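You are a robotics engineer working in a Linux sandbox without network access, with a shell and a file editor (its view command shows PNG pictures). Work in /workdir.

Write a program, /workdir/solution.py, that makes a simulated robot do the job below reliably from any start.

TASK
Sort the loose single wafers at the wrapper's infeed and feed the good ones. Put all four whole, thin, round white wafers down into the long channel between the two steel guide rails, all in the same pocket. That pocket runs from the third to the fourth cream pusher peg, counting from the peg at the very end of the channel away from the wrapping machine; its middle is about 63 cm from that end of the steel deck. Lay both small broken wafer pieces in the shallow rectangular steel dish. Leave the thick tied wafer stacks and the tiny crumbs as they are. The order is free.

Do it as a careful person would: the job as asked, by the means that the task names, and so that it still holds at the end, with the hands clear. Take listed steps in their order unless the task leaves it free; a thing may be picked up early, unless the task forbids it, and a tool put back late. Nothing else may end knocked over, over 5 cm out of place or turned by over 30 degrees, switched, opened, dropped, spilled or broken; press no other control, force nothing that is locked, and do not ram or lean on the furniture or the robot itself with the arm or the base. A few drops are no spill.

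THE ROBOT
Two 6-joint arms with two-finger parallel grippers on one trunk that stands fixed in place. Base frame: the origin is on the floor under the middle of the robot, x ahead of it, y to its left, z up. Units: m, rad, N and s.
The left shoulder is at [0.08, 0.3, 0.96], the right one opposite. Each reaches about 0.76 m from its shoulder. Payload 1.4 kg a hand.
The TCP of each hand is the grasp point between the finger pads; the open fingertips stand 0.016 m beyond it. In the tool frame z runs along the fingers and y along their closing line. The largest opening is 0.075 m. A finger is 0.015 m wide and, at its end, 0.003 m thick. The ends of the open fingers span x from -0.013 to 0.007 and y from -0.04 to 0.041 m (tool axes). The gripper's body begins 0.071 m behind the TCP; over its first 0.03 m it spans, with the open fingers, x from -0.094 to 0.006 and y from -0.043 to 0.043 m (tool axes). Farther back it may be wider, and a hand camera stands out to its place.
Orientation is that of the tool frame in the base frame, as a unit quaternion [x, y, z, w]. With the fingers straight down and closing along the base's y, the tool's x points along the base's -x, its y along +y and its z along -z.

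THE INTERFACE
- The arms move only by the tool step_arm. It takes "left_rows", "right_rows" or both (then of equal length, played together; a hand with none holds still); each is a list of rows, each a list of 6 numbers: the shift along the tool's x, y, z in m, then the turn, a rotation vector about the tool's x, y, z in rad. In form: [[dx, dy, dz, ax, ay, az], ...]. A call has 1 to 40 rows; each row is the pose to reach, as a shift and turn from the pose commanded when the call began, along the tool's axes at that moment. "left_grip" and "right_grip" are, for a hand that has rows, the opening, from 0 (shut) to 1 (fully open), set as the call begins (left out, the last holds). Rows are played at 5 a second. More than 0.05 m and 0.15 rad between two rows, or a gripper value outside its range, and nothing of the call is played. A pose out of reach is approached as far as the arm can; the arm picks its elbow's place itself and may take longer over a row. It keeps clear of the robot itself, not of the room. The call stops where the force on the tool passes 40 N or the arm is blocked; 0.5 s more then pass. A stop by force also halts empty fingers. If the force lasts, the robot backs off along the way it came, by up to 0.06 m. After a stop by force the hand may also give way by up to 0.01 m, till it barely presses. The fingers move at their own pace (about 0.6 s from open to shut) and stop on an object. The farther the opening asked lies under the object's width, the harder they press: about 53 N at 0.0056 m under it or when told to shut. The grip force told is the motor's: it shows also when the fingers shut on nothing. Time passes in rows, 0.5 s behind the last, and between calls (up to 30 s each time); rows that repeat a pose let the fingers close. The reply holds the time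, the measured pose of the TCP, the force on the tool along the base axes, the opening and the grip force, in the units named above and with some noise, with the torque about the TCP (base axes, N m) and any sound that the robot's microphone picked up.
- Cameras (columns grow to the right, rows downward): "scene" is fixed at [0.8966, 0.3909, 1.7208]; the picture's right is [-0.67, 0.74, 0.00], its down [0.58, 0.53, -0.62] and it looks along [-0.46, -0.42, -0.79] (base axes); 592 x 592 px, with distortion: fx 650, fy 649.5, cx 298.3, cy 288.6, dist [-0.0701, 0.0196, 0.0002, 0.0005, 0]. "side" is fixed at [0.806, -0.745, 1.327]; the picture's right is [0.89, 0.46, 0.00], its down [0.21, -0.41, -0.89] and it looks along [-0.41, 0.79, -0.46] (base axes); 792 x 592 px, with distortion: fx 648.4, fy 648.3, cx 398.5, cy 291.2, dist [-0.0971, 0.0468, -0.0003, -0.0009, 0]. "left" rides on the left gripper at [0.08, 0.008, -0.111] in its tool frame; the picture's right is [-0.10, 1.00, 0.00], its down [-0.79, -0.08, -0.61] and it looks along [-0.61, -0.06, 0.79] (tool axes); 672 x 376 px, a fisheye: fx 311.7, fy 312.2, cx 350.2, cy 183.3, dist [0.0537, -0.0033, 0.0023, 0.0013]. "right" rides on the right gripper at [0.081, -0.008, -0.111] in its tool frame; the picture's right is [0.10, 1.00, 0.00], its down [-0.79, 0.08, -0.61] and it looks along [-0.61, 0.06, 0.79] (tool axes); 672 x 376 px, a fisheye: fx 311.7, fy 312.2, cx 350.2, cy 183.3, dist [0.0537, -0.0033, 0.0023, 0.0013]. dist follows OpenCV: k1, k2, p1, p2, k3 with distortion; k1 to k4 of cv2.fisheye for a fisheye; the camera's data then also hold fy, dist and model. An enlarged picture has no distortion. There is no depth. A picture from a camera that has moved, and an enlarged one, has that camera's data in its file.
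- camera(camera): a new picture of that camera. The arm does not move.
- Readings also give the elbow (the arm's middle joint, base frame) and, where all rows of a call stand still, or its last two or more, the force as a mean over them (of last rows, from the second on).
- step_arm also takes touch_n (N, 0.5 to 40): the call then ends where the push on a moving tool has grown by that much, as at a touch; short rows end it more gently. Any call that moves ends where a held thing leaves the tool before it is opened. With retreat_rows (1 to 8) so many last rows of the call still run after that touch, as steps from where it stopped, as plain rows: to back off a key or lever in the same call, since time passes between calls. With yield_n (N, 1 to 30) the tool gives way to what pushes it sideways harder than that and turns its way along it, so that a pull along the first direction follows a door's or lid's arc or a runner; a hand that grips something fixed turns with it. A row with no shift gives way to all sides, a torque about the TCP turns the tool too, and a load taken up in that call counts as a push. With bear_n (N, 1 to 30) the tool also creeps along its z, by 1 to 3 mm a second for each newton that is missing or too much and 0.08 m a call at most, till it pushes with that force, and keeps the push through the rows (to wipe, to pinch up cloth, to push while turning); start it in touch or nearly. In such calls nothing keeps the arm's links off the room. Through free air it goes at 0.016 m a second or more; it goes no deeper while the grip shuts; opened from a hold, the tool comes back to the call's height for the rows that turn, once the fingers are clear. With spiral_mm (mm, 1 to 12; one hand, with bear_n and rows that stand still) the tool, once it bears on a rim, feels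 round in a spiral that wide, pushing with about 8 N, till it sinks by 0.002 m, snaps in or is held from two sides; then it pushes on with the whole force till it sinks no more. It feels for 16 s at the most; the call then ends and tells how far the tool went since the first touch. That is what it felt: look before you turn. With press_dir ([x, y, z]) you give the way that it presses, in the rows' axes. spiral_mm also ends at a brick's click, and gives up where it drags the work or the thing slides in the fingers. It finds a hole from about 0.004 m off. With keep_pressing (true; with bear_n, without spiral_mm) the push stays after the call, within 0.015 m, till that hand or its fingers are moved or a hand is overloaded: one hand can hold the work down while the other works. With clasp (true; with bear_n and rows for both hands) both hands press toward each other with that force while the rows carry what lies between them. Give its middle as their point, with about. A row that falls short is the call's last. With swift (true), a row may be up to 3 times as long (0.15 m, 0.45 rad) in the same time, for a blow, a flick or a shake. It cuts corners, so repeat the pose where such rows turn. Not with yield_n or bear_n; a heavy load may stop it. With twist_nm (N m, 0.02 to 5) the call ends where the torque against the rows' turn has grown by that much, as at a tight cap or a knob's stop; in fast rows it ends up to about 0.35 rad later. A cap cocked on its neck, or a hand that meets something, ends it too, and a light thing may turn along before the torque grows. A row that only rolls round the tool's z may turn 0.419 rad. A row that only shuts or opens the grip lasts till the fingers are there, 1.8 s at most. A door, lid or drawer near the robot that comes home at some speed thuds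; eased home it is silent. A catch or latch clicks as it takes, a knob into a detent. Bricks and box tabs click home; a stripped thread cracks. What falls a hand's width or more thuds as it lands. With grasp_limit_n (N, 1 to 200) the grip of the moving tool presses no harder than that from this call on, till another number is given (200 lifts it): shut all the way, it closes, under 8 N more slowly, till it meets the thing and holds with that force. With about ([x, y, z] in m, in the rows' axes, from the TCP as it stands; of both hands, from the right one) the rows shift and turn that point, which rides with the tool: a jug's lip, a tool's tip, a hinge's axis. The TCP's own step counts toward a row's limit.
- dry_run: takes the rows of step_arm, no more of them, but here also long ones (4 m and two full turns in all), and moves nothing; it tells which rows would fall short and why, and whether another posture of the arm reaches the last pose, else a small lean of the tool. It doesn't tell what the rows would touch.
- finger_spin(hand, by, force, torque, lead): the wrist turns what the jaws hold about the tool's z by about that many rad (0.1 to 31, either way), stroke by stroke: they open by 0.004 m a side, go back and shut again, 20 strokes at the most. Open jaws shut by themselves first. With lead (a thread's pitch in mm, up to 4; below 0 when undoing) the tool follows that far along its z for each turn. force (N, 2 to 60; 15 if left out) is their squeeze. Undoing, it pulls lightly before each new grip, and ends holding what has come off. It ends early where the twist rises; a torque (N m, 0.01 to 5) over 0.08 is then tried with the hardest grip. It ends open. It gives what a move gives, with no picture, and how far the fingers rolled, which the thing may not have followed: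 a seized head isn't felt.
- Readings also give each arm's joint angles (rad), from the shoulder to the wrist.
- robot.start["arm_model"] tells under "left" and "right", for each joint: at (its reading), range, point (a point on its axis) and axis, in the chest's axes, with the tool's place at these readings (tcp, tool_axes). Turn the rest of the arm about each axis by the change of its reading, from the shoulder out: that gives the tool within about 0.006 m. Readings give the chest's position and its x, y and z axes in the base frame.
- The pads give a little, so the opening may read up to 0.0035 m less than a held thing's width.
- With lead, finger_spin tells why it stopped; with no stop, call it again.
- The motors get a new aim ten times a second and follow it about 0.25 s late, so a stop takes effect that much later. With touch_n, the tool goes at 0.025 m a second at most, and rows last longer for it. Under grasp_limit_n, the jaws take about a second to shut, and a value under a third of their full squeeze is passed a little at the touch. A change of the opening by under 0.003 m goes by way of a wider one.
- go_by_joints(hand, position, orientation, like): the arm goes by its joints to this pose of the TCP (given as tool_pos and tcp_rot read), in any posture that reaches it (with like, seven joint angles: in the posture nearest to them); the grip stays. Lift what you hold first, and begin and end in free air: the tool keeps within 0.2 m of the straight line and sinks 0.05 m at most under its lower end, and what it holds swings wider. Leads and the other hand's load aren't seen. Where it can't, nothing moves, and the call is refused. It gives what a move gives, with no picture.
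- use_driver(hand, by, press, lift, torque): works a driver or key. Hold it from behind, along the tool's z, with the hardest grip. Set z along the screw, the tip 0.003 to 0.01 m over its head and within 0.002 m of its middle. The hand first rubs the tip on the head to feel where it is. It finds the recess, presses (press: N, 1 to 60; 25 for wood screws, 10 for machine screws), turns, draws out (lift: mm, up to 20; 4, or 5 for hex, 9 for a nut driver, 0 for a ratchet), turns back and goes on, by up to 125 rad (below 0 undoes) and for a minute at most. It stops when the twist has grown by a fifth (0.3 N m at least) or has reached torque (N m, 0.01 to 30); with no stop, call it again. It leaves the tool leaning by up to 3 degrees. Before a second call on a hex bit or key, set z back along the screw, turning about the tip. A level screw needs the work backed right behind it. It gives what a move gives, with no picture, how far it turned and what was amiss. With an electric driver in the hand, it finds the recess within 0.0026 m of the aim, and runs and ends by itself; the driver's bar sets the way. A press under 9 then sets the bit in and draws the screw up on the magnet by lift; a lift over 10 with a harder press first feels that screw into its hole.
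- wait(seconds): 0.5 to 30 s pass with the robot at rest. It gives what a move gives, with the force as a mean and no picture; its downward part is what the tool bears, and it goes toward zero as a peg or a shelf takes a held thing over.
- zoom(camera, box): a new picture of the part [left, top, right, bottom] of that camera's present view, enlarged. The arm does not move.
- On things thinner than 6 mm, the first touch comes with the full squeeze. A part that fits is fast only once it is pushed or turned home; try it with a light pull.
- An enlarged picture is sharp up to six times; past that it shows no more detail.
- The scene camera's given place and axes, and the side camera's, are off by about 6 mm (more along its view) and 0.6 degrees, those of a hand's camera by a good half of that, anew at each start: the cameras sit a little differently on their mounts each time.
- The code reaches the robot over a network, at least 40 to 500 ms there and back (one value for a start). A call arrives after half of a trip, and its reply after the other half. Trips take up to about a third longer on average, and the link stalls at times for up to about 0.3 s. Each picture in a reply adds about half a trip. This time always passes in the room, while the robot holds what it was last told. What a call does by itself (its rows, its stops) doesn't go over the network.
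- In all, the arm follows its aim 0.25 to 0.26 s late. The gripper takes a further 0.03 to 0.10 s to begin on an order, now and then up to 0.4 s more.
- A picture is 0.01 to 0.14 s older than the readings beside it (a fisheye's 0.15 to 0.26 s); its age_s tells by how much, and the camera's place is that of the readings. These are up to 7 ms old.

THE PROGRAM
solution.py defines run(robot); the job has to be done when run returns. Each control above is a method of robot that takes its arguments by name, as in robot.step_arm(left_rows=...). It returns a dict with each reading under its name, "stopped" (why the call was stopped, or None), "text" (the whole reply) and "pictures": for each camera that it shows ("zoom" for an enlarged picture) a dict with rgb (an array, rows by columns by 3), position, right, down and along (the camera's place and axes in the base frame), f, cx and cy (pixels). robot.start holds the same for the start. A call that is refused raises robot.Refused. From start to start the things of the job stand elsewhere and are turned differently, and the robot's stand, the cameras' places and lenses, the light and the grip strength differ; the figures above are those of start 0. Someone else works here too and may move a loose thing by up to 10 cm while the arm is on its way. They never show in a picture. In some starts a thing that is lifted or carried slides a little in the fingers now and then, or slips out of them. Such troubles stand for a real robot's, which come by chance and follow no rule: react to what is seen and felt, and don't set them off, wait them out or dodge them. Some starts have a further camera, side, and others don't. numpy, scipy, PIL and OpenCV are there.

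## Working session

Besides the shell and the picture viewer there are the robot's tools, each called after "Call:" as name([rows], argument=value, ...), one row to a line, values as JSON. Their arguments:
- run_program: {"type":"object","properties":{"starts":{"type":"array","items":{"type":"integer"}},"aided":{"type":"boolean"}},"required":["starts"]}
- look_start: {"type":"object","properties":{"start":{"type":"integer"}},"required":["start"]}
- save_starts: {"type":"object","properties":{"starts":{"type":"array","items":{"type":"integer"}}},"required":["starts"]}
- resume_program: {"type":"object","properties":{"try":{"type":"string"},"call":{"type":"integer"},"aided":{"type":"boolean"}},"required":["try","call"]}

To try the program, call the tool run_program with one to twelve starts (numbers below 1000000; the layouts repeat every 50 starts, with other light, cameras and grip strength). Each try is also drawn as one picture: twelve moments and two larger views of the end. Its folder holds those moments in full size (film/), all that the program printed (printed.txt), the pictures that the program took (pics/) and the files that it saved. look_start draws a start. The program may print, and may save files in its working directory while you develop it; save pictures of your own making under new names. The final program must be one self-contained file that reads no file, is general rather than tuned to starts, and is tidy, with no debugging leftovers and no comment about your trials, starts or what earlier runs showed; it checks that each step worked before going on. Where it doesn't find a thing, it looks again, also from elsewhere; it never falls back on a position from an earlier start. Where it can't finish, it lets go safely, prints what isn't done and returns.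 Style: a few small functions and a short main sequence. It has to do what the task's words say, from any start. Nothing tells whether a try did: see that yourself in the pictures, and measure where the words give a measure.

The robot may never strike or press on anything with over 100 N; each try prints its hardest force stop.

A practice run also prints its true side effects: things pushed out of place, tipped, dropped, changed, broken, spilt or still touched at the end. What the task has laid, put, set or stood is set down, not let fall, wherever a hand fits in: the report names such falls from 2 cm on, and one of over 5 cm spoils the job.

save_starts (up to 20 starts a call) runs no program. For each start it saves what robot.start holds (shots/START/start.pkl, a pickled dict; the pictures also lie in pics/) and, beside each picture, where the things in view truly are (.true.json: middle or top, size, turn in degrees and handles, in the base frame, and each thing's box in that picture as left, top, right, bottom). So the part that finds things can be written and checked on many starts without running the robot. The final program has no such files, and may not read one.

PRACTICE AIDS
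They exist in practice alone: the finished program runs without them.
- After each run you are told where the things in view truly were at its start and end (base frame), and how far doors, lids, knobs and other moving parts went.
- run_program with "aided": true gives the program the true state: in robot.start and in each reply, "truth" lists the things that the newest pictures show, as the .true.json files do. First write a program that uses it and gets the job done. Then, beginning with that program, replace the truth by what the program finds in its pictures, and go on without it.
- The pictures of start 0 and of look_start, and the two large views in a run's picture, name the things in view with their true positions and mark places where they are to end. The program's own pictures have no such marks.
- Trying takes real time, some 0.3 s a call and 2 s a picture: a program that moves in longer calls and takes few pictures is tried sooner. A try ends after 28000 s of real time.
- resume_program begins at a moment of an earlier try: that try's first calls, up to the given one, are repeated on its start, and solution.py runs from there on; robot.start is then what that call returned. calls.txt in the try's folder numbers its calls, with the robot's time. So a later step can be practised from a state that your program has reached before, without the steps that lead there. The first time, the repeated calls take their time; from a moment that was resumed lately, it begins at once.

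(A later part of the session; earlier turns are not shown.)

Call:
run_program(starts=[40,41,42,43,44,45,46,47,48,49])

```text
start 40: the program ran to its end; ended at 608 s after 391 calls; force stops 0; side effects: single sago wafer was let fall 3 cm into its place; single sago wafer was let fall 3 cm into its place; picture: runs/047_start40/film.png
truly, at the start (base frame, m): broken wafer middle [0.545, 0.15, 0.882], turned 35.0 degrees; wafer dish top [0.535, 0.368, 0.883], turned -95.0 degrees; broken wafer middle [0.565, 0.213, 0.882], turned 162.0 degrees; single sago wafer middle [0.555, 0.074, 0.882], turned 90.0 degrees; tail feed pocket top [0.75, 0.027, 0.88], turned 90.0 degrees; single sago wafer middle [0.555, -0.016, 0.882], turned 90.0 degrees; single sago wafer middle [0.555, -0.106, 0.882], turned 90.0 degrees; single sago wafer middle [0.561, -0.205, 0.882], turned 117.0 degrees; steel wafer dish middle [0.535, 0.368, 0.892], turned -95.0 degrees; chain pusher middle [0.75, -0.295, 0.882], slid to -0.0 (shut -0.104, open 0.004); chain pusher middle [0.75, 0.35, 0.882], slid to -0.0 (shut -0.104, open 0.004); chain carrier middle [0.746, -0.295, 0.794], slid to 0.0 (shut -0.244, open 1.868); chain carrier middle [0.745, 0.253, 0.794], slid to 0.0 (shut -0.793, open 1.32); chain carrier middle [0.745, 0.35, 0.794], slid to 0.0 (shut -0.89, open 1.223); fanned tied wafer stack middle [0.75, 0.404, 0.916], turned 90.0 degrees; chain pusher middle [0.75, 0.253, 0.782], slid to -0.0 (shut -0.004, open 0.104)
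truly, at the end (base frame, m): broken wafer middle [0.534, 0.334, 0.886], turned 53.0 degrees; wafer dish top [0.535, 0.368, 0.883], turned -95.0 degrees; broken wafer middle [0.531, 0.398, 0.886], turned -163.0 degrees; single sago wafer middle [0.751, 0.074, 0.882], turned 93.0 degrees; tail feed pocket top [0.75, 0.027, 0.88], turned 90.0 degrees; single sago wafer middle [0.746, 0.075, 0.887], turned 100.0 degrees; single sago wafer middle [0.753, 0.077, 0.891], turned 112.0 degrees; single sago wafer middle [0.747, 0.076, 0.896], turned 136.0 degrees; steel wafer dish middle [0.535, 0.368, 0.892], turned -95.0 degrees; chain pusher middle [0.75, -0.295, 0.882], slid to -0.0 (shut -0.104, open 0.004); fanned tied wafer stack middle [0.75, 0.404, 0.916], turned 90.0 degrees; chain pusher middle [0.75, 0.35, 0.882], slid to -0.0 (shut -0.104, open 0.004); chain pusher middle [0.75, 0.135, 0.882], slid to -0.0 (shut -0.104, open 0.004)
truly, parts that move: chain pusher slides from -104 (shut) to 4 (open) mm: -0 at the start, -0 to -0 on the way, -0 at the end; chain carrier slides from -244 (shut) to 1868 (open) mm: 0 at the start, 0 to 0 on the way, 0 at the end; chain carrier slides from -793 (shut) to 1320 (open) mm: 0 at the start, 0 to 0 on the way, 0 at the end; chain carrier slides from -890 (shut) to 1223 (open) mm: 0 at the start, 0 to 0 on the way, 0 at the end; chain pusher slides from -4 (shut) to 104 (open) mm: -0 at the start, -0 to -0 on the way, -0 at the end; chain carrier slides from -675 (shut) to 1438 (open) mm: 0 at the start, 0 to 0 on the way, 0 at the end; chain carrier slides from -363 (shut) to 1749 (open) mm: 0 at the start, 0 to 0 on the way, 0 at the end; chain carrier slides from -578 (shut) to 1534 (open) mm: 0 at the start, 0 to 0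 on the way, 0 at the end
Done: the whole wafers lie in the pocket and the broken pieces in the dish.

start 41: the program ran to its end; ended at 533 s after 283 calls; force stops 0; side effects: none; picture: runs/047_start41/film.png
truly, at the start (base frame, m): broken wafer middle [0.466, 0.045, 0.882], turned 143.0 degrees; wafer dish top [0.455, 0.28, 0.883], turned 90.0 degrees; broken wafer middle [0.447, 0.112, 0.882], turned -128.0 degrees; single sago wafer middle [0.455, -0.04, 0.882], turned 90.0 degrees; tail feed pocket top [0.65, -0.073, 0.88], turned 90.0 degrees; single sago wafer middle [0.455, -0.13, 0.882], turned 90.0 degrees; single sago wafer middle [0.455, -0.22, 0.882], turned 90.0 degrees; single sago wafer middle [0.455, -0.31, 0.882], turned 90.0 degrees; steel wafer dish middle [0.455, 0.28, 0.892], turned 90.0 degrees; medium tied wafer stack middle [0.45, 0.6, 0.917], turned 90.0 degrees; fanned tied wafer stack middle [0.65, 0.304, 0.916], turned 90.0 degrees; chain pusher middle [0.65, 0.25, 0.882], slid to -0.0 (shut -0.104, open 0.004); chain carrier middle [0.646, -0.277, 0.794], slid to 0.0 (shut -0.363, open 1.749); chain pusher middle [0.65, -0.395, 0.882], slid to -0.0 (shut -0.104, open 0.004); chain carrier middle [0.646, 0.368, 0.794], slid to 0.0 (shut -1.008, open 1.104); chain carrier middle [0.646, -0.395, 0.794], slid to 0.0 (shut -0.244, open 1.868)
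truly, at the end (base frame, m): broken wafer middle [0.423, 0.242, 0.886], turned -167.0 degrees; wafer dish top [0.455, 0.28, 0.883], turned 90.0 degrees; broken wafer middle [0.466, 0.312, 0.886], turned -116.0 degrees; single sago wafer middle [0.65, -0.073, 0.882], turned 72.0 degrees; tail feed pocket top [0.65, -0.073, 0.88], turned 90.0 degrees; single sago wafer middle [0.647, -0.074, 0.887], turned 78.0 degrees; single sago wafer middle [0.647, -0.077, 0.891], turned 81.0 degrees; single sago wafer middle [0.649, -0.077, 0.896], turned 89.0 degrees; steel wafer dish middle [0.455, 0.28, 0.892], turned 90.0 degrees; medium tied wafer stack middle [0.45, 0.6, 0.917], turned 90.0 degrees; fanned tied wafer stack middle [0.65, 0.304, 0.916], turned 90.0 degrees; chain pusher middle [0.65, 0.25, 0.882], slid to -0.0 (shut -0.104, open 0.004); chain pusher middle [0.65, -0.395, 0.882], slid to -0.0 (shut -0.104, open 0.004); chain pusher middle [0.65, -0.18, 0.882], slid to -0.0 (shut -0.104, open 0.004); chain pusher middle [0.65, 0.465, 0.882], slid to -0.0 (shut -0.104, open 0.004); long tied wafer stack middle [0.65, 0.517, 0.916], turned 90.0 degrees
truly, parts that move: chain pusher slides from -104 (shut) to 4 (open) mm: -0 at the start, -0 to -0 on the way, -0 at the end; chain carrier slides from -363 (shut) to 1749 (open) mm: 0 at the start, 0 to 0 on the way, 0 at the end; chain carrier slides from -1008 (shut) to 1104 (open) mm: 0 at the start, 0 to 0 on the way, 0 at the end; chain carrier slides from -244 (shut) to 1868 (open) mm: 0 at the start, 0 to 0 on the way, 0 at the end; chain pusher slides from -4 (shut) to 104 (open) mm: -0 at the start, -0 to -0 on the way, -0 at the end; chain carrier slides from -793 (shut) to 1320 (open) mm: 0 at the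 start, 0 to 0 on the way, 0 at the end; chain carrier slides from -460 (shut) to 1653 (open) mm: 0 at the start, 0 to 0 on the way, 0 at the end; chain carrier slides from -675 (shut) to 1438 (open) mm: 0 at the start, 0 to 0 on the way, 0 at the end
Done: the whole wafers lie in the pocket and the broken pieces in the dish.

start 42: the program ran to its end; ended at 610 s after 376 calls; force stops 0; side effects: single sago wafer was let fall 2 cm into its place; picture: runs/047_start42/film.png
truly, at the start (base frame, m): broken wafer middle [0.533, 0.159, 0.882], turned 111.0 degrees; wafer dish top [0.542, 0.406, 0.883], turned -98.0 degrees; broken wafer middle [0.535, 0.243, 0.882], turned -109.0 degrees; single sago wafer middle [0.555, 0.076, 0.882], turned 90.0 degrees; tail feed pocket top [0.75, 0.027, 0.88], turned 90.0 degrees; single sago wafer middle [0.555, -0.014, 0.882], turned 90.0 degrees; single sago wafer middle [0.555, -0.104, 0.882], turned 90.0 degrees; single sago wafer middle [0.546, -0.229, 0.882], turned -169.0 degrees; steel wafer dish middle [0.542, 0.406, 0.892], turned -98.0 degrees; chain pusher middle [0.75, -0.295, 0.882], slid to -0.0 (shut -0.104, open 0.004); chain pusher middle [0.75, 0.35, 0.882], slid to -0.0 (shut -0.104, open 0.004); chain carrier middle [0.746, -0.295, 0.794], slid to 0.0 (shut -0.244, open 1.868); chain carrier middle [0.745, 0.253, 0.794], slid to 0.0 (shut -0.793, open 1.32); chain carrier middle [0.745, 0.35, 0.794], slid to 0.0 (shut -0.89, open 1.223); fanned tied wafer stack middle [0.75, 0.404, 0.916], turned 90.0 degrees; chain carrier middle [0.746, -0.392, 0.794], slid to 0.0 (shut -0.148, open 1.965)
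truly, at the end (base frame, m): broken wafer middle [0.531, 0.359, 0.886], turned 100.0 degrees; wafer dish top [0.542, 0.406, 0.883], turned -98.0 degrees; broken wafer middle [0.557, 0.431, 0.886], turned -110.0 degrees; single sago wafer middle [0.75, 0.071, 0.882], turned 92.0 degrees; tail feed pocket top [0.75, 0.027, 0.88], turned 90.0 degrees; single sago wafer middle [0.752, 0.071, 0.887], turned 96.0 degrees; single sago wafer middle [0.751, 0.073, 0.891], turned 108.0 degrees; single sago wafer middle [0.746, 0.073, 0.896], turned -152.0 degrees; steel wafer dish middle [0.542, 0.406, 0.892], turned -98.0 degrees; chain pusher middle [0.75, -0.295, 0.882], slid to -0.0 (shut -0.104, open 0.004); fanned tied wafer stack middle [0.75, 0.404, 0.916], turned 90.0 degrees; chain pusher middle [0.75, 0.35, 0.882], slid to -0.0 (shut -0.104, open 0.004); chain pusher middle [0.75, 0.135, 0.882], slid to -0.0 (shut -0.104, open 0.004)
truly, parts that move: chain pusher slides from -104 (shut) to 4 (open) mm: -0 at the start, -0 to -0 on the way, -0 at the end; chain carrier slides from -244 (shut) to 1868 (open) mm: 0 at the start, 0 to 0 on the way, 0 at the end; chain carrier slides from -793 (shut) to 1320 (open) mm: 0 at the start, 0 to 0 on the way, 0 at the end; chain carrier slides from -890 (shut) to 1223 (open) mm: 0 at the start, 0 to 0 on the way, 0 at the end; chain carrier slides from -148 (shut) to 1965 (open) mm: 0 at the start, 0 to 0 on the way, 0 at the end; chain carrier slides from -675 (shut) to 1438 (open) mm: 0 at the start, 0 to 0 on the way, 0 at the end; chain carrier slides from -363 (shut) to 1749 (open) mm: 0 at the start, 0 to 0 on the way, 0 at the end; sliding guide rail slides from 0 (shut) to 30 (open) mm: 0 at the start, 0 to 0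 on the way, 0 at the end
Done: the whole wafers lie in the pocket and the broken pieces in the dish.

start 43: the program ran to its end; ended at 425 s after 271 calls; force stops 0; side effects: none; picture: runs/047_start43/film.png
truly, at the start (base frame, m): broken wafer middle [0.438, 0.041, 0.882], turned -177.0 degrees; wafer dish top [0.445, 0.273, 0.883], turned -84.0 degrees; broken wafer middle [0.428, 0.111, 0.882], turned 22.0 degrees; single sago wafer middle [0.455, -0.04, 0.882], turned 90.0 degrees; tail feed pocket top [0.65, -0.073, 0.88], turned 90.0 degrees; single sago wafer middle [0.455, -0.13, 0.882], turned 90.0 degrees; single sago wafer middle [0.455, -0.22, 0.882], turned 90.0 degrees; single sago wafer middle [0.442, -0.326, 0.882], turned 154.0 degrees; steel wafer dish middle [0.445, 0.273, 0.892], turned -84.0 degrees; medium tied wafer stack middle [0.45, 0.6, 0.917], turned 90.0 degrees; fanned tied wafer stack middle [0.65, 0.304, 0.916], turned 90.0 degrees; chain pusher middle [0.65, 0.25, 0.882], slid to -0.0 (shut -0.104, open 0.004); chain carrier middle [0.646, -0.277, 0.794], slid to 0.0 (shut -0.363, open 1.749); chain pusher middle [0.65, -0.395, 0.882], slid to -0.0 (shut -0.104, open 0.004); chain pusher middle [0.65, -0.277, 0.782], slid to -0.0 (shut -0.004, open 0.104); chain carrier middle [0.646, 0.25, 0.794], slid to 0.0 (shut -0.89, open 1.223)
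truly, at the end (base frame, m): broken wafer middle [0.443, 0.237, 0.886], turned -163.0 degrees; wafer dish top [0.446, 0.27, 0.883], turned -84.0 degrees; broken wafer middle [0.441, 0.312, 0.886], turned 36.0 degrees; single sago wafer middle [0.652, -0.075, 0.887], turned 73.0 degrees; tail feed pocket top [0.65, -0.073, 0.88], turned 90.0 degrees; single sago wafer middle [0.648, -0.076, 0.882], turned 81.0 degrees; single sago wafer middle [0.647, -0.076, 0.891], turned 84.0 degrees; single sago wafer middle [0.647, -0.078, 0.896], turned 154.0 degrees; steel wafer dish middle [0.446, 0.27, 0.892], turned -84.0 degrees; medium tied wafer stack middle [0.45, 0.6, 0.917], turned 90.0 degrees; fanned tied wafer stack middle [0.65, 0.304, 0.916], turned 90.0 degrees; chain pusher middle [0.65, -0.395, 0.882], slid to -0.0 (shut -0.104, open 0.004); chain pusher middle [0.65, 0.25, 0.882], slid to -0.0 (shut -0.104, open 0.004); chain pusher middle [0.65, -0.18, 0.882], slid to -0.0 (shut -0.104, open 0.004); chain pusher middle [0.65, 0.465, 0.882], slid to -0.0 (shut -0.104, open 0.004); long tied wafer stack middle [0.65, 0.517, 0.916], turned 90.0 degrees
truly, parts that move: chain pusher slides from -104 (shut) to 4 (open) mm: -0 at the start, -0 to -0 on the way, -0 at the end; chain carrier slides from -363 (shut) to 1749 (open) mm: 0 at the start, 0 to 0 on the way, 0 at the end; chain pusher slides from -4 (shut) to 104 (open) mm: -0 at the start, -0 to -0 on the way, -0 at the end; chain carrier slides from -890 (shut) to 1223 (open) mm: 0 at the start, 0 to 0 on the way, 0 at the end; chain carrier slides from -793 (shut) to 1320 (open) mm: 0 at the start, 0 to 0 on the way, 0 at the end; chain carrier slides from -460 (shut) to 1653 (open) mm: 0 at the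 start, 0 to 0 on the way, 0 at the end; chain carrier slides from -675 (shut) to 1438 (open) mm: 0 at the start, 0 to 0 on the way, 0 at the end; chain carrier slides from -578 (shut) to 1534 (open) mm: 0 at the start, 0 to 0 on the way, 0 at the end
A wafer was missed: it is no longer there.
Done: the whole wafers lie in the pocket and the broken pieces in the dish.

start 44: the program ran to its end; ended at 473 s after 292 calls; force stops 0; side effects: none; picture: runs/047_start44/film.png
truly, at the start (base frame, m): broken wafer middle [0.462, 0.058, 0.882], turned -86.0 degrees; wafer dish top [0.435, 0.317, 0.883], turned -92.0 degrees; broken wafer middle [0.471, 0.13, 0.882], turned 110.0 degrees; single sago wafer middle [0.455, -0.04, 0.882], turned 90.0 degrees; tail feed pocket top [0.65, -0.073, 0.88], turned 90.0 degrees; single sago wafer middle [0.455, -0.13, 0.882], turned 90.0 degrees; single sago wafer middle [0.455, -0.22, 0.882], turned 90.0 degrees; single sago wafer middle [0.472, -0.321, 0.882], turned 90.0 degrees; steel wafer dish middle [0.435, 0.317, 0.892], turned -92.0 degrees; medium tied wafer stack middle [0.45, 0.6, 0.917], turned 90.0 degrees; fanned tied wafer stack middle [0.65, 0.304, 0.916], turned 90.0 degrees; chain pusher middle [0.65, 0.25, 0.882], slid to -0.0 (shut -0.104, open 0.004); chain carrier middle [0.646, -0.277, 0.794], slid to 0.0 (shut -0.363, open 1.749); chain carrier middle [0.646, 0.25, 0.794], slid to 0.0 (shut -0.89, open 1.223); chain pusher middle [0.65, -0.395, 0.882], slid to -0.0 (shut -0.104, open 0.004); chain carrier middle [0.646, 0.368, 0.794], slid to 0.0 (shut -1.008, open 1.104)
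truly, at the end (base frame, m): broken wafer middle [0.448, 0.281, 0.886], turned -88.0 degrees; wafer dish top [0.436, 0.32, 0.883], turned -92.0 degrees; broken wafer middle [0.433, 0.345, 0.886], turned 71.0 degrees; single sago wafer middle [0.648, -0.077, 0.882], turned 74.0 degrees; tail feed pocket top [0.65, -0.073, 0.88], turned 90.0 degrees; single sago wafer middle [0.647, -0.076, 0.887], turned 79.0 degrees; single sago wafer middle [0.647, -0.078, 0.891], turned 81.0 degrees; single sago wafer middle [0.648, -0.077, 0.896], turned 92.0 degrees; steel wafer dish middle [0.436, 0.32, 0.892], turned -92.0 degrees; medium tied wafer stack middle [0.45, 0.6, 0.917], turned 90.0 degrees; fanned tied wafer stack middle [0.65, 0.304, 0.916], turned 90.0 degrees; chain pusher middle [0.65, 0.25, 0.882], slid to -0.0 (shut -0.104, open 0.004); chain pusher middle [0.65, -0.395, 0.882], slid to -0.0 (shut -0.104, open 0.004); chain pusher middle [0.65, -0.18, 0.882], slid to -0.0 (shut -0.104, open 0.004); chain pusher middle [0.65, 0.465, 0.882], slid to -0.0 (shut -0.104, open 0.004); chain carrier middle [0.646, -0.277, 0.794], slid to 0.0 (shut -0.363, open 1.749)
truly, parts that move: chain pusher slides from -104 (shut) to 4 (open) mm: -0 at the start, -0 to -0 on the way, -0 at the end; chain carrier slides from -363 (shut) to 1749 (open) mm: 0 at the start, 0 to 0 on the way, 0 at the end; chain carrier slides from -890 (shut) to 1223 (open) mm: 0 at the start, 0 to 0 on the way, 0 at the end; chain carrier slides from -1008 (shut) to 1104 (open) mm: 0 at the start, 0 to 0 on the way, 0 at the end; chain carrier slides from -793 (shut) to 1320 (open) mm: 0 at the start, 0 to 0 on the way, 0 at the end; chain carrier slides from -460 (shut) to 1653 (open) mm: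 0 at the start, 0 to 0 on the way, 0 at the end; chain carrier slides from -675 (shut) to 1438 (open) mm: 0 at the start, 0 to 0 on the way, 0 at the end; sliding guide rail slides from 0 (shut) to 30 (open) mm: 0 at the start, 0 to 0 on the way, 0 at the end
A wafer was missed: it is no longer there.
Done: the whole wafers lie in the pocket and the broken pieces in the dish.

start 45: the program ran to its end; ended at 485 s after 272 calls; force stops 0; side effects: none; picture: runs/047_start45/film.png
truly, at the start (base frame, m): broken wafer middle [0.469, 0.156, 0.882], turned 82.0 degrees; wafer dish top [0.455, 0.398, 0.883], turned 90.0 degrees; broken wafer middle [0.472, 0.242, 0.882], turned 168.0 degrees; single sago wafer middle [0.455, 0.078, 0.882], turned 90.0 degrees; tail feed pocket top [0.65, 0.027, 0.88], turned 90.0 degrees; single sago wafer middle [0.455, -0.012, 0.882], turned 90.0 degrees; single sago wafer middle [0.455, -0.102, 0.882], turned 90.0 degrees; single sago wafer middle [0.484, -0.22, 0.882], turned -72.0 degrees; steel wafer dish middle [0.455, 0.398, 0.892], turned 90.0 degrees; chain pusher middle [0.65, -0.295, 0.882], slid to -0.0 (shut -0.104, open 0.004); fanned tied wafer stack middle [0.65, 0.404, 0.916], turned 90.0 degrees; chain pusher middle [0.65, 0.135, 0.882], slid to -0.0 (shut -0.104, open 0.004); chain carrier middle [0.646, 0.468, 0.794], slid to 0.0 (shut -1.008, open 1.104); chain pusher middle [0.65, -0.509, 0.873], slid to -0.0 (shut -0.095, open 0.013); chain pusher middle [0.65, -0.08, 0.882], slid to -0.0 (shut -0.104, open 0.004); medium tied wafer stack middle [0.45, 0.7, 0.917], turned 90.0 degrees
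truly, at the end (base frame, m): broken wafer middle [0.445, 0.368, 0.886], turned 92.0 degrees; wafer dish top [0.455, 0.398, 0.883], turned 90.0 degrees; broken wafer middle [0.447, 0.447, 0.886], turned -159.0 degrees; single sago wafer middle [0.649, 0.024, 0.887], turned 67.0 degrees; tail feed pocket top [0.65, 0.027, 0.88], turned 90.0 degrees; single sago wafer middle [0.653, 0.025, 0.882], turned 71.0 degrees; single sago wafer middle [0.648, 0.029, 0.891], turned 80.0 degrees; single sago wafer middle [0.65, 0.029, 0.896], turned -77.0 degrees; steel wafer dish middle [0.455, 0.398, 0.892], turned 90.0 degrees; wafer crumb middle [0.552, 0.162, 0.926], turned 95.0 degrees; chain pusher middle [0.65, -0.295, 0.882], slid to -0.0 (shut -0.104, open 0.004); fanned tied wafer stack middle [0.65, 0.404, 0.916], turned 90.0 degrees; chain pusher middle [0.65, 0.35, 0.882], slid to -0.0 (shut -0.104, open 0.004); chain pusher middle [0.65, 0.135, 0.882], slid to -0.0 (shut -0.104, open 0.004)
truly, parts that move: chain pusher slides from -104 (shut) to 4 (open) mm: -0 at the start, -0 to -0 on the way, -0 at the end; chain carrier slides from -1008 (shut) to 1104 (open) mm: 0 at the start, 0 to 0 on the way, 0 at the end; chain pusher slides from -95 (shut) to 13 (open) mm: -0 at the start, -0 to -0 on the way, -0 at the end; sliding guide rail slides from 0 (shut) to 30 (open) mm: 0 at the start, 0 to 0 on the way, 0 at the end; chain carrier slides from -578 (shut) to 1534 (open) mm: 0 at the start, 0 to 0 on the way, 0 at the end; chain pusher slides from -4 (shut) to 104 (open) mm: -0 at the start, -0 to -0 on the way, -0 at the end; chain carrier slides from -460 (shut) to 1653 (open) mm: 0 at the start, 0 to 0 on the way, 0 at the end; chain carrier slides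 from -363 (shut) to 1749 (open) mm: 0 at the start, 0 to 0 on the way, 0 at the end
Done: the whole wafers lie in the pocket and the broken pieces in the dish.

start 46: the program ran to its end; ended at 485 s after 308 calls; force stops 0; side effects: none; picture: runs/047_start46/film.png
truly, at the start (base frame, m): broken wafer middle [0.564, 0.031, 0.882], turned 100.0 degrees; wafer dish top [0.533, 0.307, 0.883], turned 86.0 degrees; broken wafer middle [0.563, 0.146, 0.882], turned -146.0 degrees; single sago wafer middle [0.555, -0.04, 0.882], turned 90.0 degrees; tail feed pocket top [0.75, -0.073, 0.88], turned 90.0 degrees; single sago wafer middle [0.555, -0.13, 0.882], turned 90.0 degrees; single sago wafer middle [0.555, -0.22, 0.882], turned 90.0 degrees; single sago wafer middle [0.556, -0.318, 0.882], turned 68.0 degrees; steel wafer dish middle [0.533, 0.307, 0.892], turned 86.0 degrees; medium tied wafer stack middle [0.55, 0.6, 0.917], turned 90.0 degrees; fanned tied wafer stack middle [0.75, 0.304, 0.916], turned 90.0 degrees; chain pusher middle [0.75, 0.25, 0.882], slid to -0.0 (shut -0.104, open 0.004); chain carrier middle [0.746, -0.277, 0.794], slid to 0.0 (shut -0.363, open 1.749); chain pusher middle [0.75, -0.395, 0.882], slid to -0.0 (shut -0.104, open 0.004); chain carrier middle [0.745, 0.368, 0.794], slid to 0.0 (shut -1.008, open 1.104); chain pusher middle [0.75, -0.18, 0.882], slid to -0.0 (shut -0.104, open 0.004)
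truly, at the end (base frame, m): broken wafer middle [0.52, 0.269, 0.886], turned 92.0 degrees; wafer dish top [0.534, 0.307, 0.883], turned 86.0 degrees; broken wafer middle [0.539, 0.337, 0.886], turned -134.0 degrees; single sago wafer middle [0.748, -0.116, 0.887], turned 90.0 degrees; tail feed pocket top [0.75, -0.073, 0.88], turned 90.0 degrees; single sago wafer middle [0.753, -0.115, 0.882], turned 81.0 degrees; single sago wafer middle [0.747, -0.117, 0.891], turned 84.0 degrees; single sago wafer middle [0.747, -0.117, 0.896], turned 68.0 degrees; steel wafer dish middle [0.534, 0.307, 0.892], turned 86.0 degrees; medium tied wafer stack middle [0.55, 0.6, 0.917], turned 90.0 degrees; fanned tied wafer stack middle [0.75, 0.304, 0.916], turned 90.0 degrees; chain pusher middle [0.75, 0.25, 0.882], slid to -0.0 (shut -0.104, open 0.004); chain pusher middle [0.75, -0.395, 0.882], slid to -0.0 (shut -0.104, open 0.004); chain pusher middle [0.75, -0.18, 0.882], slid to -0.0 (shut -0.104, open 0.004); chain pusher middle [0.75, 0.465, 0.882], slid to -0.0 (shut -0.104, open 0.004)
truly, parts that move: chain pusher slides from -104 (shut) to 4 (open) mm: -0 at the start, -0 to -0 on the way, -0 at the end; chain carrier slides from -363 (shut) to 1749 (open) mm: 0 at the start, 0 to 0 on the way, 0 at the end; chain carrier slides from -1008 (shut) to 1104 (open) mm: 0 at the start, 0 to 0 on the way, 0 at the end; chain carrier slides from -460 (shut) to 1653 (open) mm: 0 at the start, 0 to 0 on the way, 0 at the end; chain carrier slides from -675 (shut) to 1438 (open) mm: 0 at the start, 0 to 0 on the way, 0 at the end; sliding guide rail slides from 0 (shut) to 30 (open) mm: 0 at the start, 0 to 0 on the way, 0 at the end; chain carrier slides from -578 (shut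) to 1534 (open) mm: 0 at the start, 0 to 0 on the way, 0 at the end; chain pusher slides from -95 (shut) to 13 (open) mm: -0 at the start, -0 to -0 on the way, -0 at the end
A wafer was missed: the fingers did not get it.
Done: the whole wafers lie in the pocket and the broken pieces in the dish.

start 47: the program ran to its end; ended at 459 s after 289 calls; force stops 0; side effects: single sago wafer was let fall 2 cm into its place; picture: runs/047_start47/film.png
truly, at the start (base frame, m): broken wafer middle [0.521, 0.033, 0.882], turned -99.0 degrees; wafer dish top [0.542, 0.344, 0.883], turned -91.0 degrees; broken wafer middle [0.525, 0.101, 0.882], turned 73.0 degrees; single sago wafer middle [0.539, -0.04, 0.882], turned 90.0 degrees; tail feed pocket top [0.75, -0.073, 0.88], turned 90.0 degrees; single sago wafer middle [0.539, -0.13, 0.882], turned 90.0 degrees; single sago wafer middle [0.539, -0.22, 0.882], turned 90.0 degrees; single sago wafer middle [0.539, -0.31, 0.882], turned 90.0 degrees; steel wafer dish middle [0.542, 0.344, 0.892], turned -91.0 degrees; medium tied wafer stack middle [0.55, 0.6, 0.917], turned 90.0 degrees; fanned tied wafer stack middle [0.75, 0.304, 0.916], turned 90.0 degrees; chain pusher middle [0.75, 0.25, 0.882], slid to -0.0 (shut -0.104, open 0.004); chain carrier middle [0.745, 0.368, 0.794], slid to 0.0 (shut -1.008, open 1.104); chain pusher middle [0.75, -0.395, 0.882], slid to -0.0 (shut -0.104, open 0.004); chain pusher middle [0.75, -0.18, 0.882], slid to -0.0 (shut -0.104, open 0.004); chain pusher middle [0.75, 0.465, 0.882], slid to -0.0 (shut -0.104, open 0.004)
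truly, at the end (base frame, m): broken wafer middle [0.557, 0.304, 0.886], turned -87.0 degrees; wafer dish top [0.542, 0.345, 0.883], turned -91.0 degrees; broken wafer middle [0.533, 0.369, 0.886], turned 61.0 degrees; single sago wafer middle [0.75, -0.115, 0.887], turned 77.0 degrees; tail feed pocket top [0.75, -0.073, 0.88], turned 90.0 degrees; single sago wafer middle [0.747, -0.115, 0.882], turned 81.0 degrees; single sago wafer middle [0.747, -0.116, 0.891], turned 72.0 degrees; single sago wafer middle [0.747, -0.115, 0.896], turned 90.0 degrees; steel wafer dish middle [0.542, 0.345, 0.892], turned -91.0 degrees; medium tied wafer stack middle [0.55, 0.6, 0.917], turned 90.0 degrees; fanned tied wafer stack middle [0.75, 0.304, 0.916], turned 90.0 degrees; chain pusher middle [0.75, 0.25, 0.882], slid to -0.0 (shut -0.104, open 0.004); chain pusher middle [0.75, -0.395, 0.882], slid to -0.0 (shut -0.104, open 0.004); chain pusher middle [0.75, -0.18, 0.882], slid to -0.0 (shut -0.104, open 0.004); chain pusher middle [0.75, 0.465, 0.882], slid to -0.0 (shut -0.104, open 0.004); chain carrier middle [0.746, -0.277, 0.794], slid to 0.0 (shut -0.363, open 1.749)
truly, parts that move: chain pusher slides from -104 (shut) to 4 (open) mm: -0 at the start, -0 to -0 on the way, -0 at the end; chain carrier slides from -1008 (shut) to 1104 (open) mm: 0 at the start, 0 to 0 on the way, 0 at the end; sliding guide rail slides from 0 (shut) to 30 (open) mm: 0 at the start, 0 to 0 on the way, 0 at the end; chain carrier slides from -578 (shut) to 1534 (open) mm: 0 at the start, 0 to 0 on the way, 0 at the end; chain pusher slides from -4 (shut) to 104 (open) mm: -0 at the start, -0 to -0 on the way, -0 at the end; chain carrier slides from -363 (shut) to 1749 (open)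 mm: 0 at the start, 0 to 0 on the way, 0 at the end; chain pusher slides from -95 (shut) to 13 (open) mm: -0 at the start, -0 to -0 on the way, -0 at the end
A wafer was missed: it is no longer there.
Done: the whole wafers lie in the pocket and the broken pieces in the dish.

start 48: the program ran to its end; ended at 548 s after 360 calls; force stops 0; side effects: none; picture: runs/047_start48/film.png
truly, at the start (base frame, m): broken wafer middle [0.558, 0.136, 0.882], turned 132.0 degrees; wafer dish top [0.537, 0.38, 0.883], turned 90.0 degrees; broken wafer middle [0.546, 0.194, 0.882], turned -1.0 degrees; single sago wafer middle [0.537, 0.06, 0.882], turned 90.0 degrees; tail feed pocket top [0.75, 0.027, 0.88], turned 90.0 degrees; single sago wafer middle [0.537, -0.03, 0.882], turned 90.0 degrees; single sago wafer middle [0.537, -0.12, 0.882], turned 90.0 degrees; single sago wafer middle [0.547, -0.23, 0.882], turned -106.0 degrees; steel wafer dish middle [0.537, 0.38, 0.892], turned 90.0 degrees; wafer crumb middle [0.729, 0.25, 0.881], turned 115.0 degrees; chain pusher middle [0.75, -0.295, 0.882], slid to -0.0 (shut -0.104, open 0.004); chain pusher middle [0.75, 0.35, 0.882], slid to -0.0 (shut -0.104, open 0.004); fanned tied wafer stack middle [0.75, 0.404, 0.916], turned 90.0 degrees; chain pusher middle [0.75, 0.135, 0.882], slid to -0.0 (shut -0.104, open 0.004); chain pusher middle [0.75, -0.509, 0.873], slid to -0.0 (shut -0.095, open 0.013); chain pusher middle [0.75, -0.08, 0.882], slid to -0.0 (shut -0.104, open 0.004)
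truly, at the end (base frame, m): broken wafer middle [0.531, 0.346, 0.886], turned -171.0 degrees; wafer dish top [0.537, 0.382, 0.883], turned 90.0 degrees; broken wafer middle [0.544, 0.416, 0.886], turned 20.0 degrees; single sago wafer middle [0.752, 0.065, 0.882], turned 93.0 degrees; tail feed pocket top [0.75, 0.027, 0.88], turned 90.0 degrees; single sago wafer middle [0.753, 0.064, 0.887], turned 98.0 degrees; single sago wafer middle [0.753, 0.064, 0.891], turned 89.0 degrees; single sago wafer middle [0.749, 0.067, 0.896], turned -88.0 degrees; steel wafer dish middle [0.537, 0.382, 0.892], turned 90.0 degrees; wafer crumb middle [0.729, 0.25, 0.881], turned 115.0 degrees; chain pusher middle [0.75, -0.295, 0.882], slid to -0.0 (shut -0.104, open 0.004); fanned tied wafer stack middle [0.75, 0.404, 0.916], turned 90.0 degrees; chain pusher middle [0.75, 0.35, 0.882], slid to -0.0 (shut -0.104, open 0.004)
truly, parts that move: chain pusher slides from -104 (shut) to 4 (open) mm: -0 at the start, -0 to -0 on the way, -0 at the end; chain pusher slides from -95 (shut) to 13 (open) mm: -0 at the start, -0 to -0 on the way, -0 at the end; sliding guide rail slides from 0 (shut) to 30 (open) mm: 0 at the start, 0 to 0 on the way, 0 at the end
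A wafer was missed: the fingers did not get it.
Done: the whole wafers lie in the pocket and the broken pieces in the dish.

start 49: the program ran to its end; ended at 477 s after 295 calls; force stops 0; side effects: none; picture: runs/047_start49/film.png
truly, at the start (base frame, m): broken wafer middle [0.453, 0.059, 0.882], turned 90.0 degrees; wafer dish top [0.455, 0.295, 0.883], turned 90.0 degrees; broken wafer middle [0.447, 0.126, 0.882], turned -77.0 degrees; single sago wafer middle [0.455, -0.025, 0.882], turned 90.0 degrees; tail feed pocket top [0.65, -0.073, 0.88], turned 90.0 degrees; single sago wafer middle [0.455, -0.115, 0.882], turned 90.0 degrees; single sago wafer middle [0.455, -0.205, 0.882], turned 90.0 degrees; single sago wafer middle [0.436, -0.322, 0.882], turned 146.0 degrees; steel wafer dish middle [0.455, 0.295, 0.892], turned 90.0 degrees; medium tied wafer stack middle [0.45, 0.6, 0.917], turned 90.0 degrees; fanned tied wafer stack middle [0.65, 0.304, 0.916], turned 90.0 degrees; chain pusher middle [0.65, 0.25, 0.882], slid to -0.0 (shut -0.104, open 0.004); chain pusher middle [0.65, -0.395, 0.882], slid to -0.0 (shut -0.104, open 0.004); wafer crumb middle [0.629, 0.15, 0.881], turned 115.0 degrees; chain pusher middle [0.65, -0.18, 0.882], slid to -0.0 (shut -0.104, open 0.004); long tied wafer stack middle [0.65, 0.517, 0.916], turned 90.0 degrees
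truly, at the end (base frame, m): broken wafer middle [0.442, 0.264, 0.886], turned 90.0 degrees; wafer dish top [0.455, 0.295, 0.883], turned 90.0 degrees; broken wafer middle [0.47, 0.33, 0.886], turned -114.0 degrees; single sago wafer middle [0.647, -0.071, 0.887], turned 73.0 degrees; tail feed pocket top [0.65, -0.073, 0.88], turned 90.0 degrees; single sago wafer middle [0.646, -0.071, 0.882], turned 79.0 degrees; single sago wafer middle [0.647, -0.072, 0.891], turned 81.0 degrees; single sago wafer middle [0.648, -0.071, 0.896], turned 162.0 degrees; steel wafer dish middle [0.455, 0.295, 0.892], turned 90.0 degrees; medium tied wafer stack middle [0.45, 0.6, 0.917], turned 90.0 degrees; fanned tied wafer stack middle [0.65, 0.304, 0.916], turned 90.0 degrees; chain pusher middle [0.65, -0.395, 0.882], slid to -0.0 (shut -0.104, open 0.004); chain pusher middle [0.65, 0.25, 0.882], slid to -0.0 (shut -0.104, open 0.004); chain pusher middle [0.65, -0.18, 0.882], slid to -0.0 (shut -0.104, open 0.004); wafer crumb middle [0.629, 0.15, 0.881], turned 115.0 degrees; chain pusher middle [0.65, 0.465, 0.882], slid to -0.0 (shut -0.104, open 0.004)
truly, parts that move: chain pusher slides from -104 (shut) to 4 (open) mm: -0 at the start, -0 to -0 on the way, -0 at the end; sliding guide rail slides from 0 (shut) to 30 (open) mm: 0 at the start, 0 to 0 on the way, 0 at the end; tail clamp knob turns from 0 (shut) to 180 (open) degrees: 0 at the start, 0 to 0 on the way, 0 at the end
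A wafer was missed: it is no longer there.
Done: the whole wafers lie in the pocket and the broken pieces in the dish.
```

View /workdir/runs/047_start40/film.png

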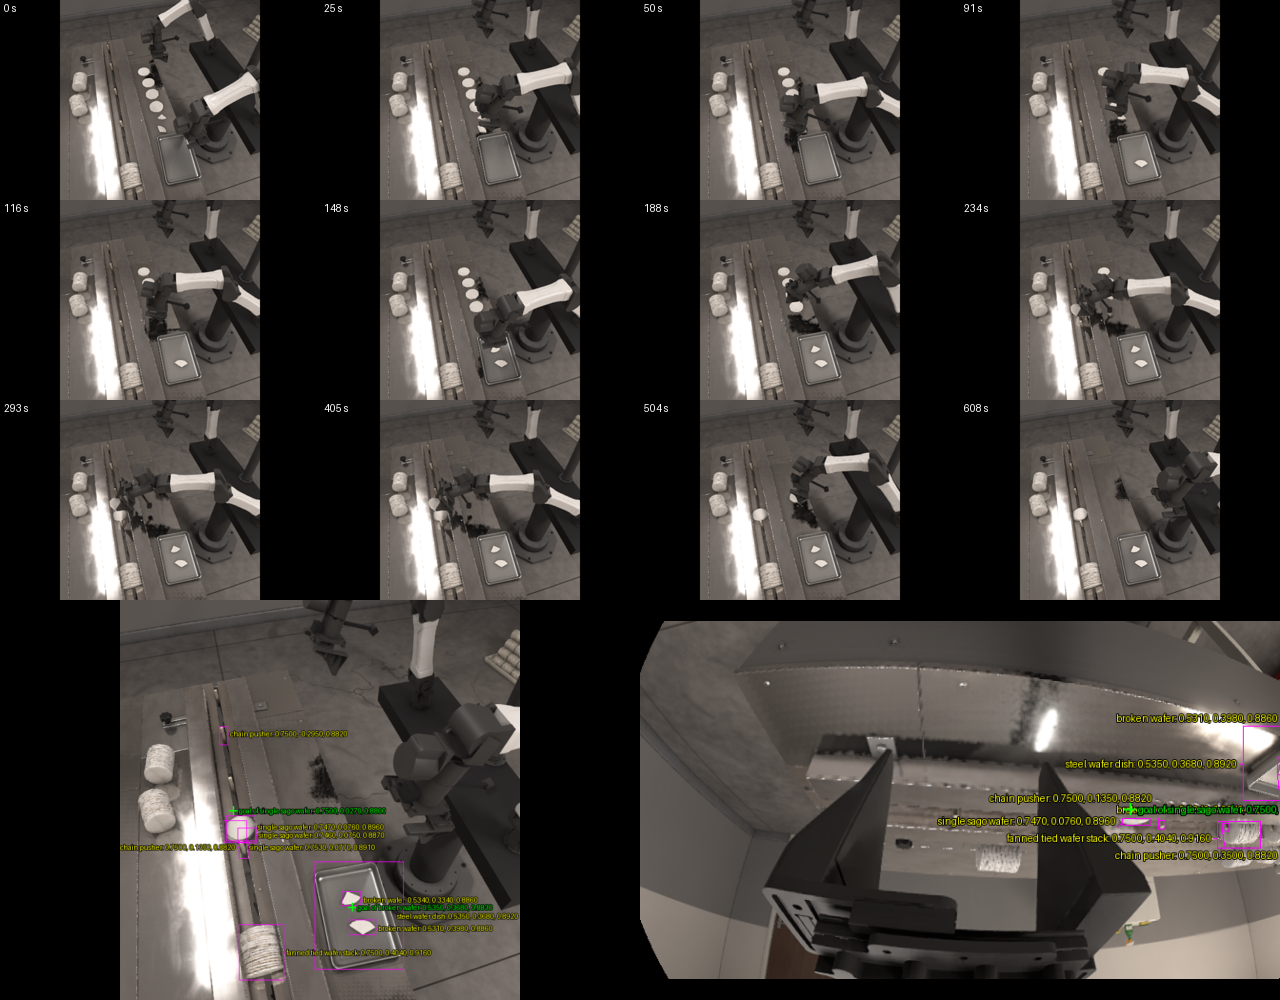

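```bash
cd /workdir && ls runs/047_start40 runs/047_start40/film; for d in runs/047_start*; do echo $d; cat $d/printed.txt; done; cmp solution.py my/solution_v45.py && echo same; grep -nE "open\(|truth|pickle|import " solution.py; python3 -m pyflakes solution.py 2>&1 | head
```

```text
runs/047_start40:
calls.txt
film
film.png
pics
printed.txt
solution.py

runs/047_start40/film:
00_0s.png
01_25s.png
02_50s.png
03_91s.png
04_116s.png
05_148s.png
06_188s.png
07_234s.png
08_293s.png
09_405s.png
10_504s.png
11_608s.png
runs/047_start40
Done: the whole wafers lie in the pocket and the broken pieces in the dish.
runs/047_start41
Done: the whole wafers lie in the pocket and the broken pieces in the dish.
runs/047_start42
Done: the whole wafers lie in the pocket and the broken pieces in the dish.
runs/047_start43
A wafer was missed: it is no longer there.
Done: the whole wafers lie in the pocket and the broken pieces in the dish.
runs/047_start44
A wafer was missed: it is no longer there.
Done: the whole wafers lie in the pocket and the broken pieces in the dish.
runs/047_start45
Done: the whole wafers lie in the pocket and the broken pieces in the dish.
runs/047_start46
A wafer was missed: the fingers did not get it.
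Done: the whole wafers lie in the pocket and the broken pieces in the dish.
runs/047_start47
A wafer was missed: it is no longer there.
Done: the whole wafers lie in the pocket and the broken pieces in the dish.
runs/047_start48
A wafer was missed: the fingers did not get it.
Done: the whole wafers lie in the pocket and the broken pieces in the dish.
runs/047_start49
A wafer was missed: it is no longer there.
Done: the whole wafers lie in the pocket and the broken pieces in the dish.
same
2:import itertools
4:import cv2
5:import numpy as np
6:from scipy import ndimage
7:from scipy.optimize import least_squares
8:from scipy.spatial.transform import Rotation
python3.13: No module named pyflakes
```

```bash
cd /workdir && python3 - <<'EOF'
import glob
from PIL import Image, ImageDraw
fs=[sorted(glob.glob(d+'/film/11_*.png'))[0] for d in sorted(glob.glob('runs/047_start*'))]
W=380
m=Image.new('RGB',(5*W,2*W))
for i,f in enumerate(fs):
    im=Image.open(f).convert('RGB').resize((W,W),Image.LANCZOS)
    ImageDraw.Draw(im).text((4,4),f.split('/')[1],fill=(255,255,0))
    m.paste(im,(i%5*W,i//5*W))
m.save('my/ends047.png')
EOF
```

```text
(no output)
```

View /workdir/my/ends047.png

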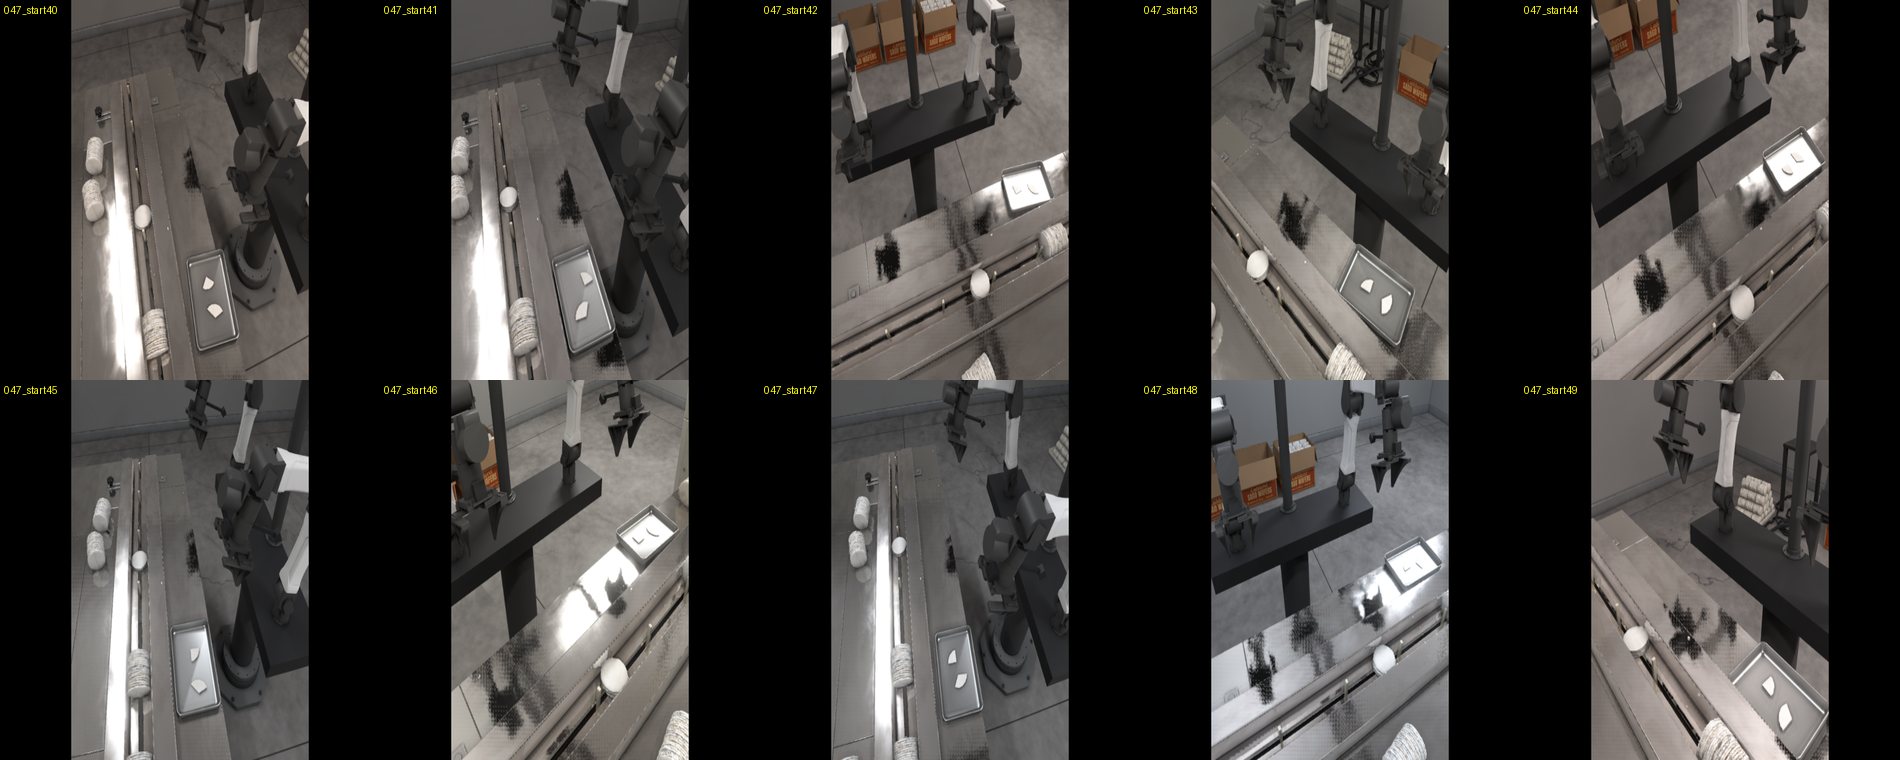

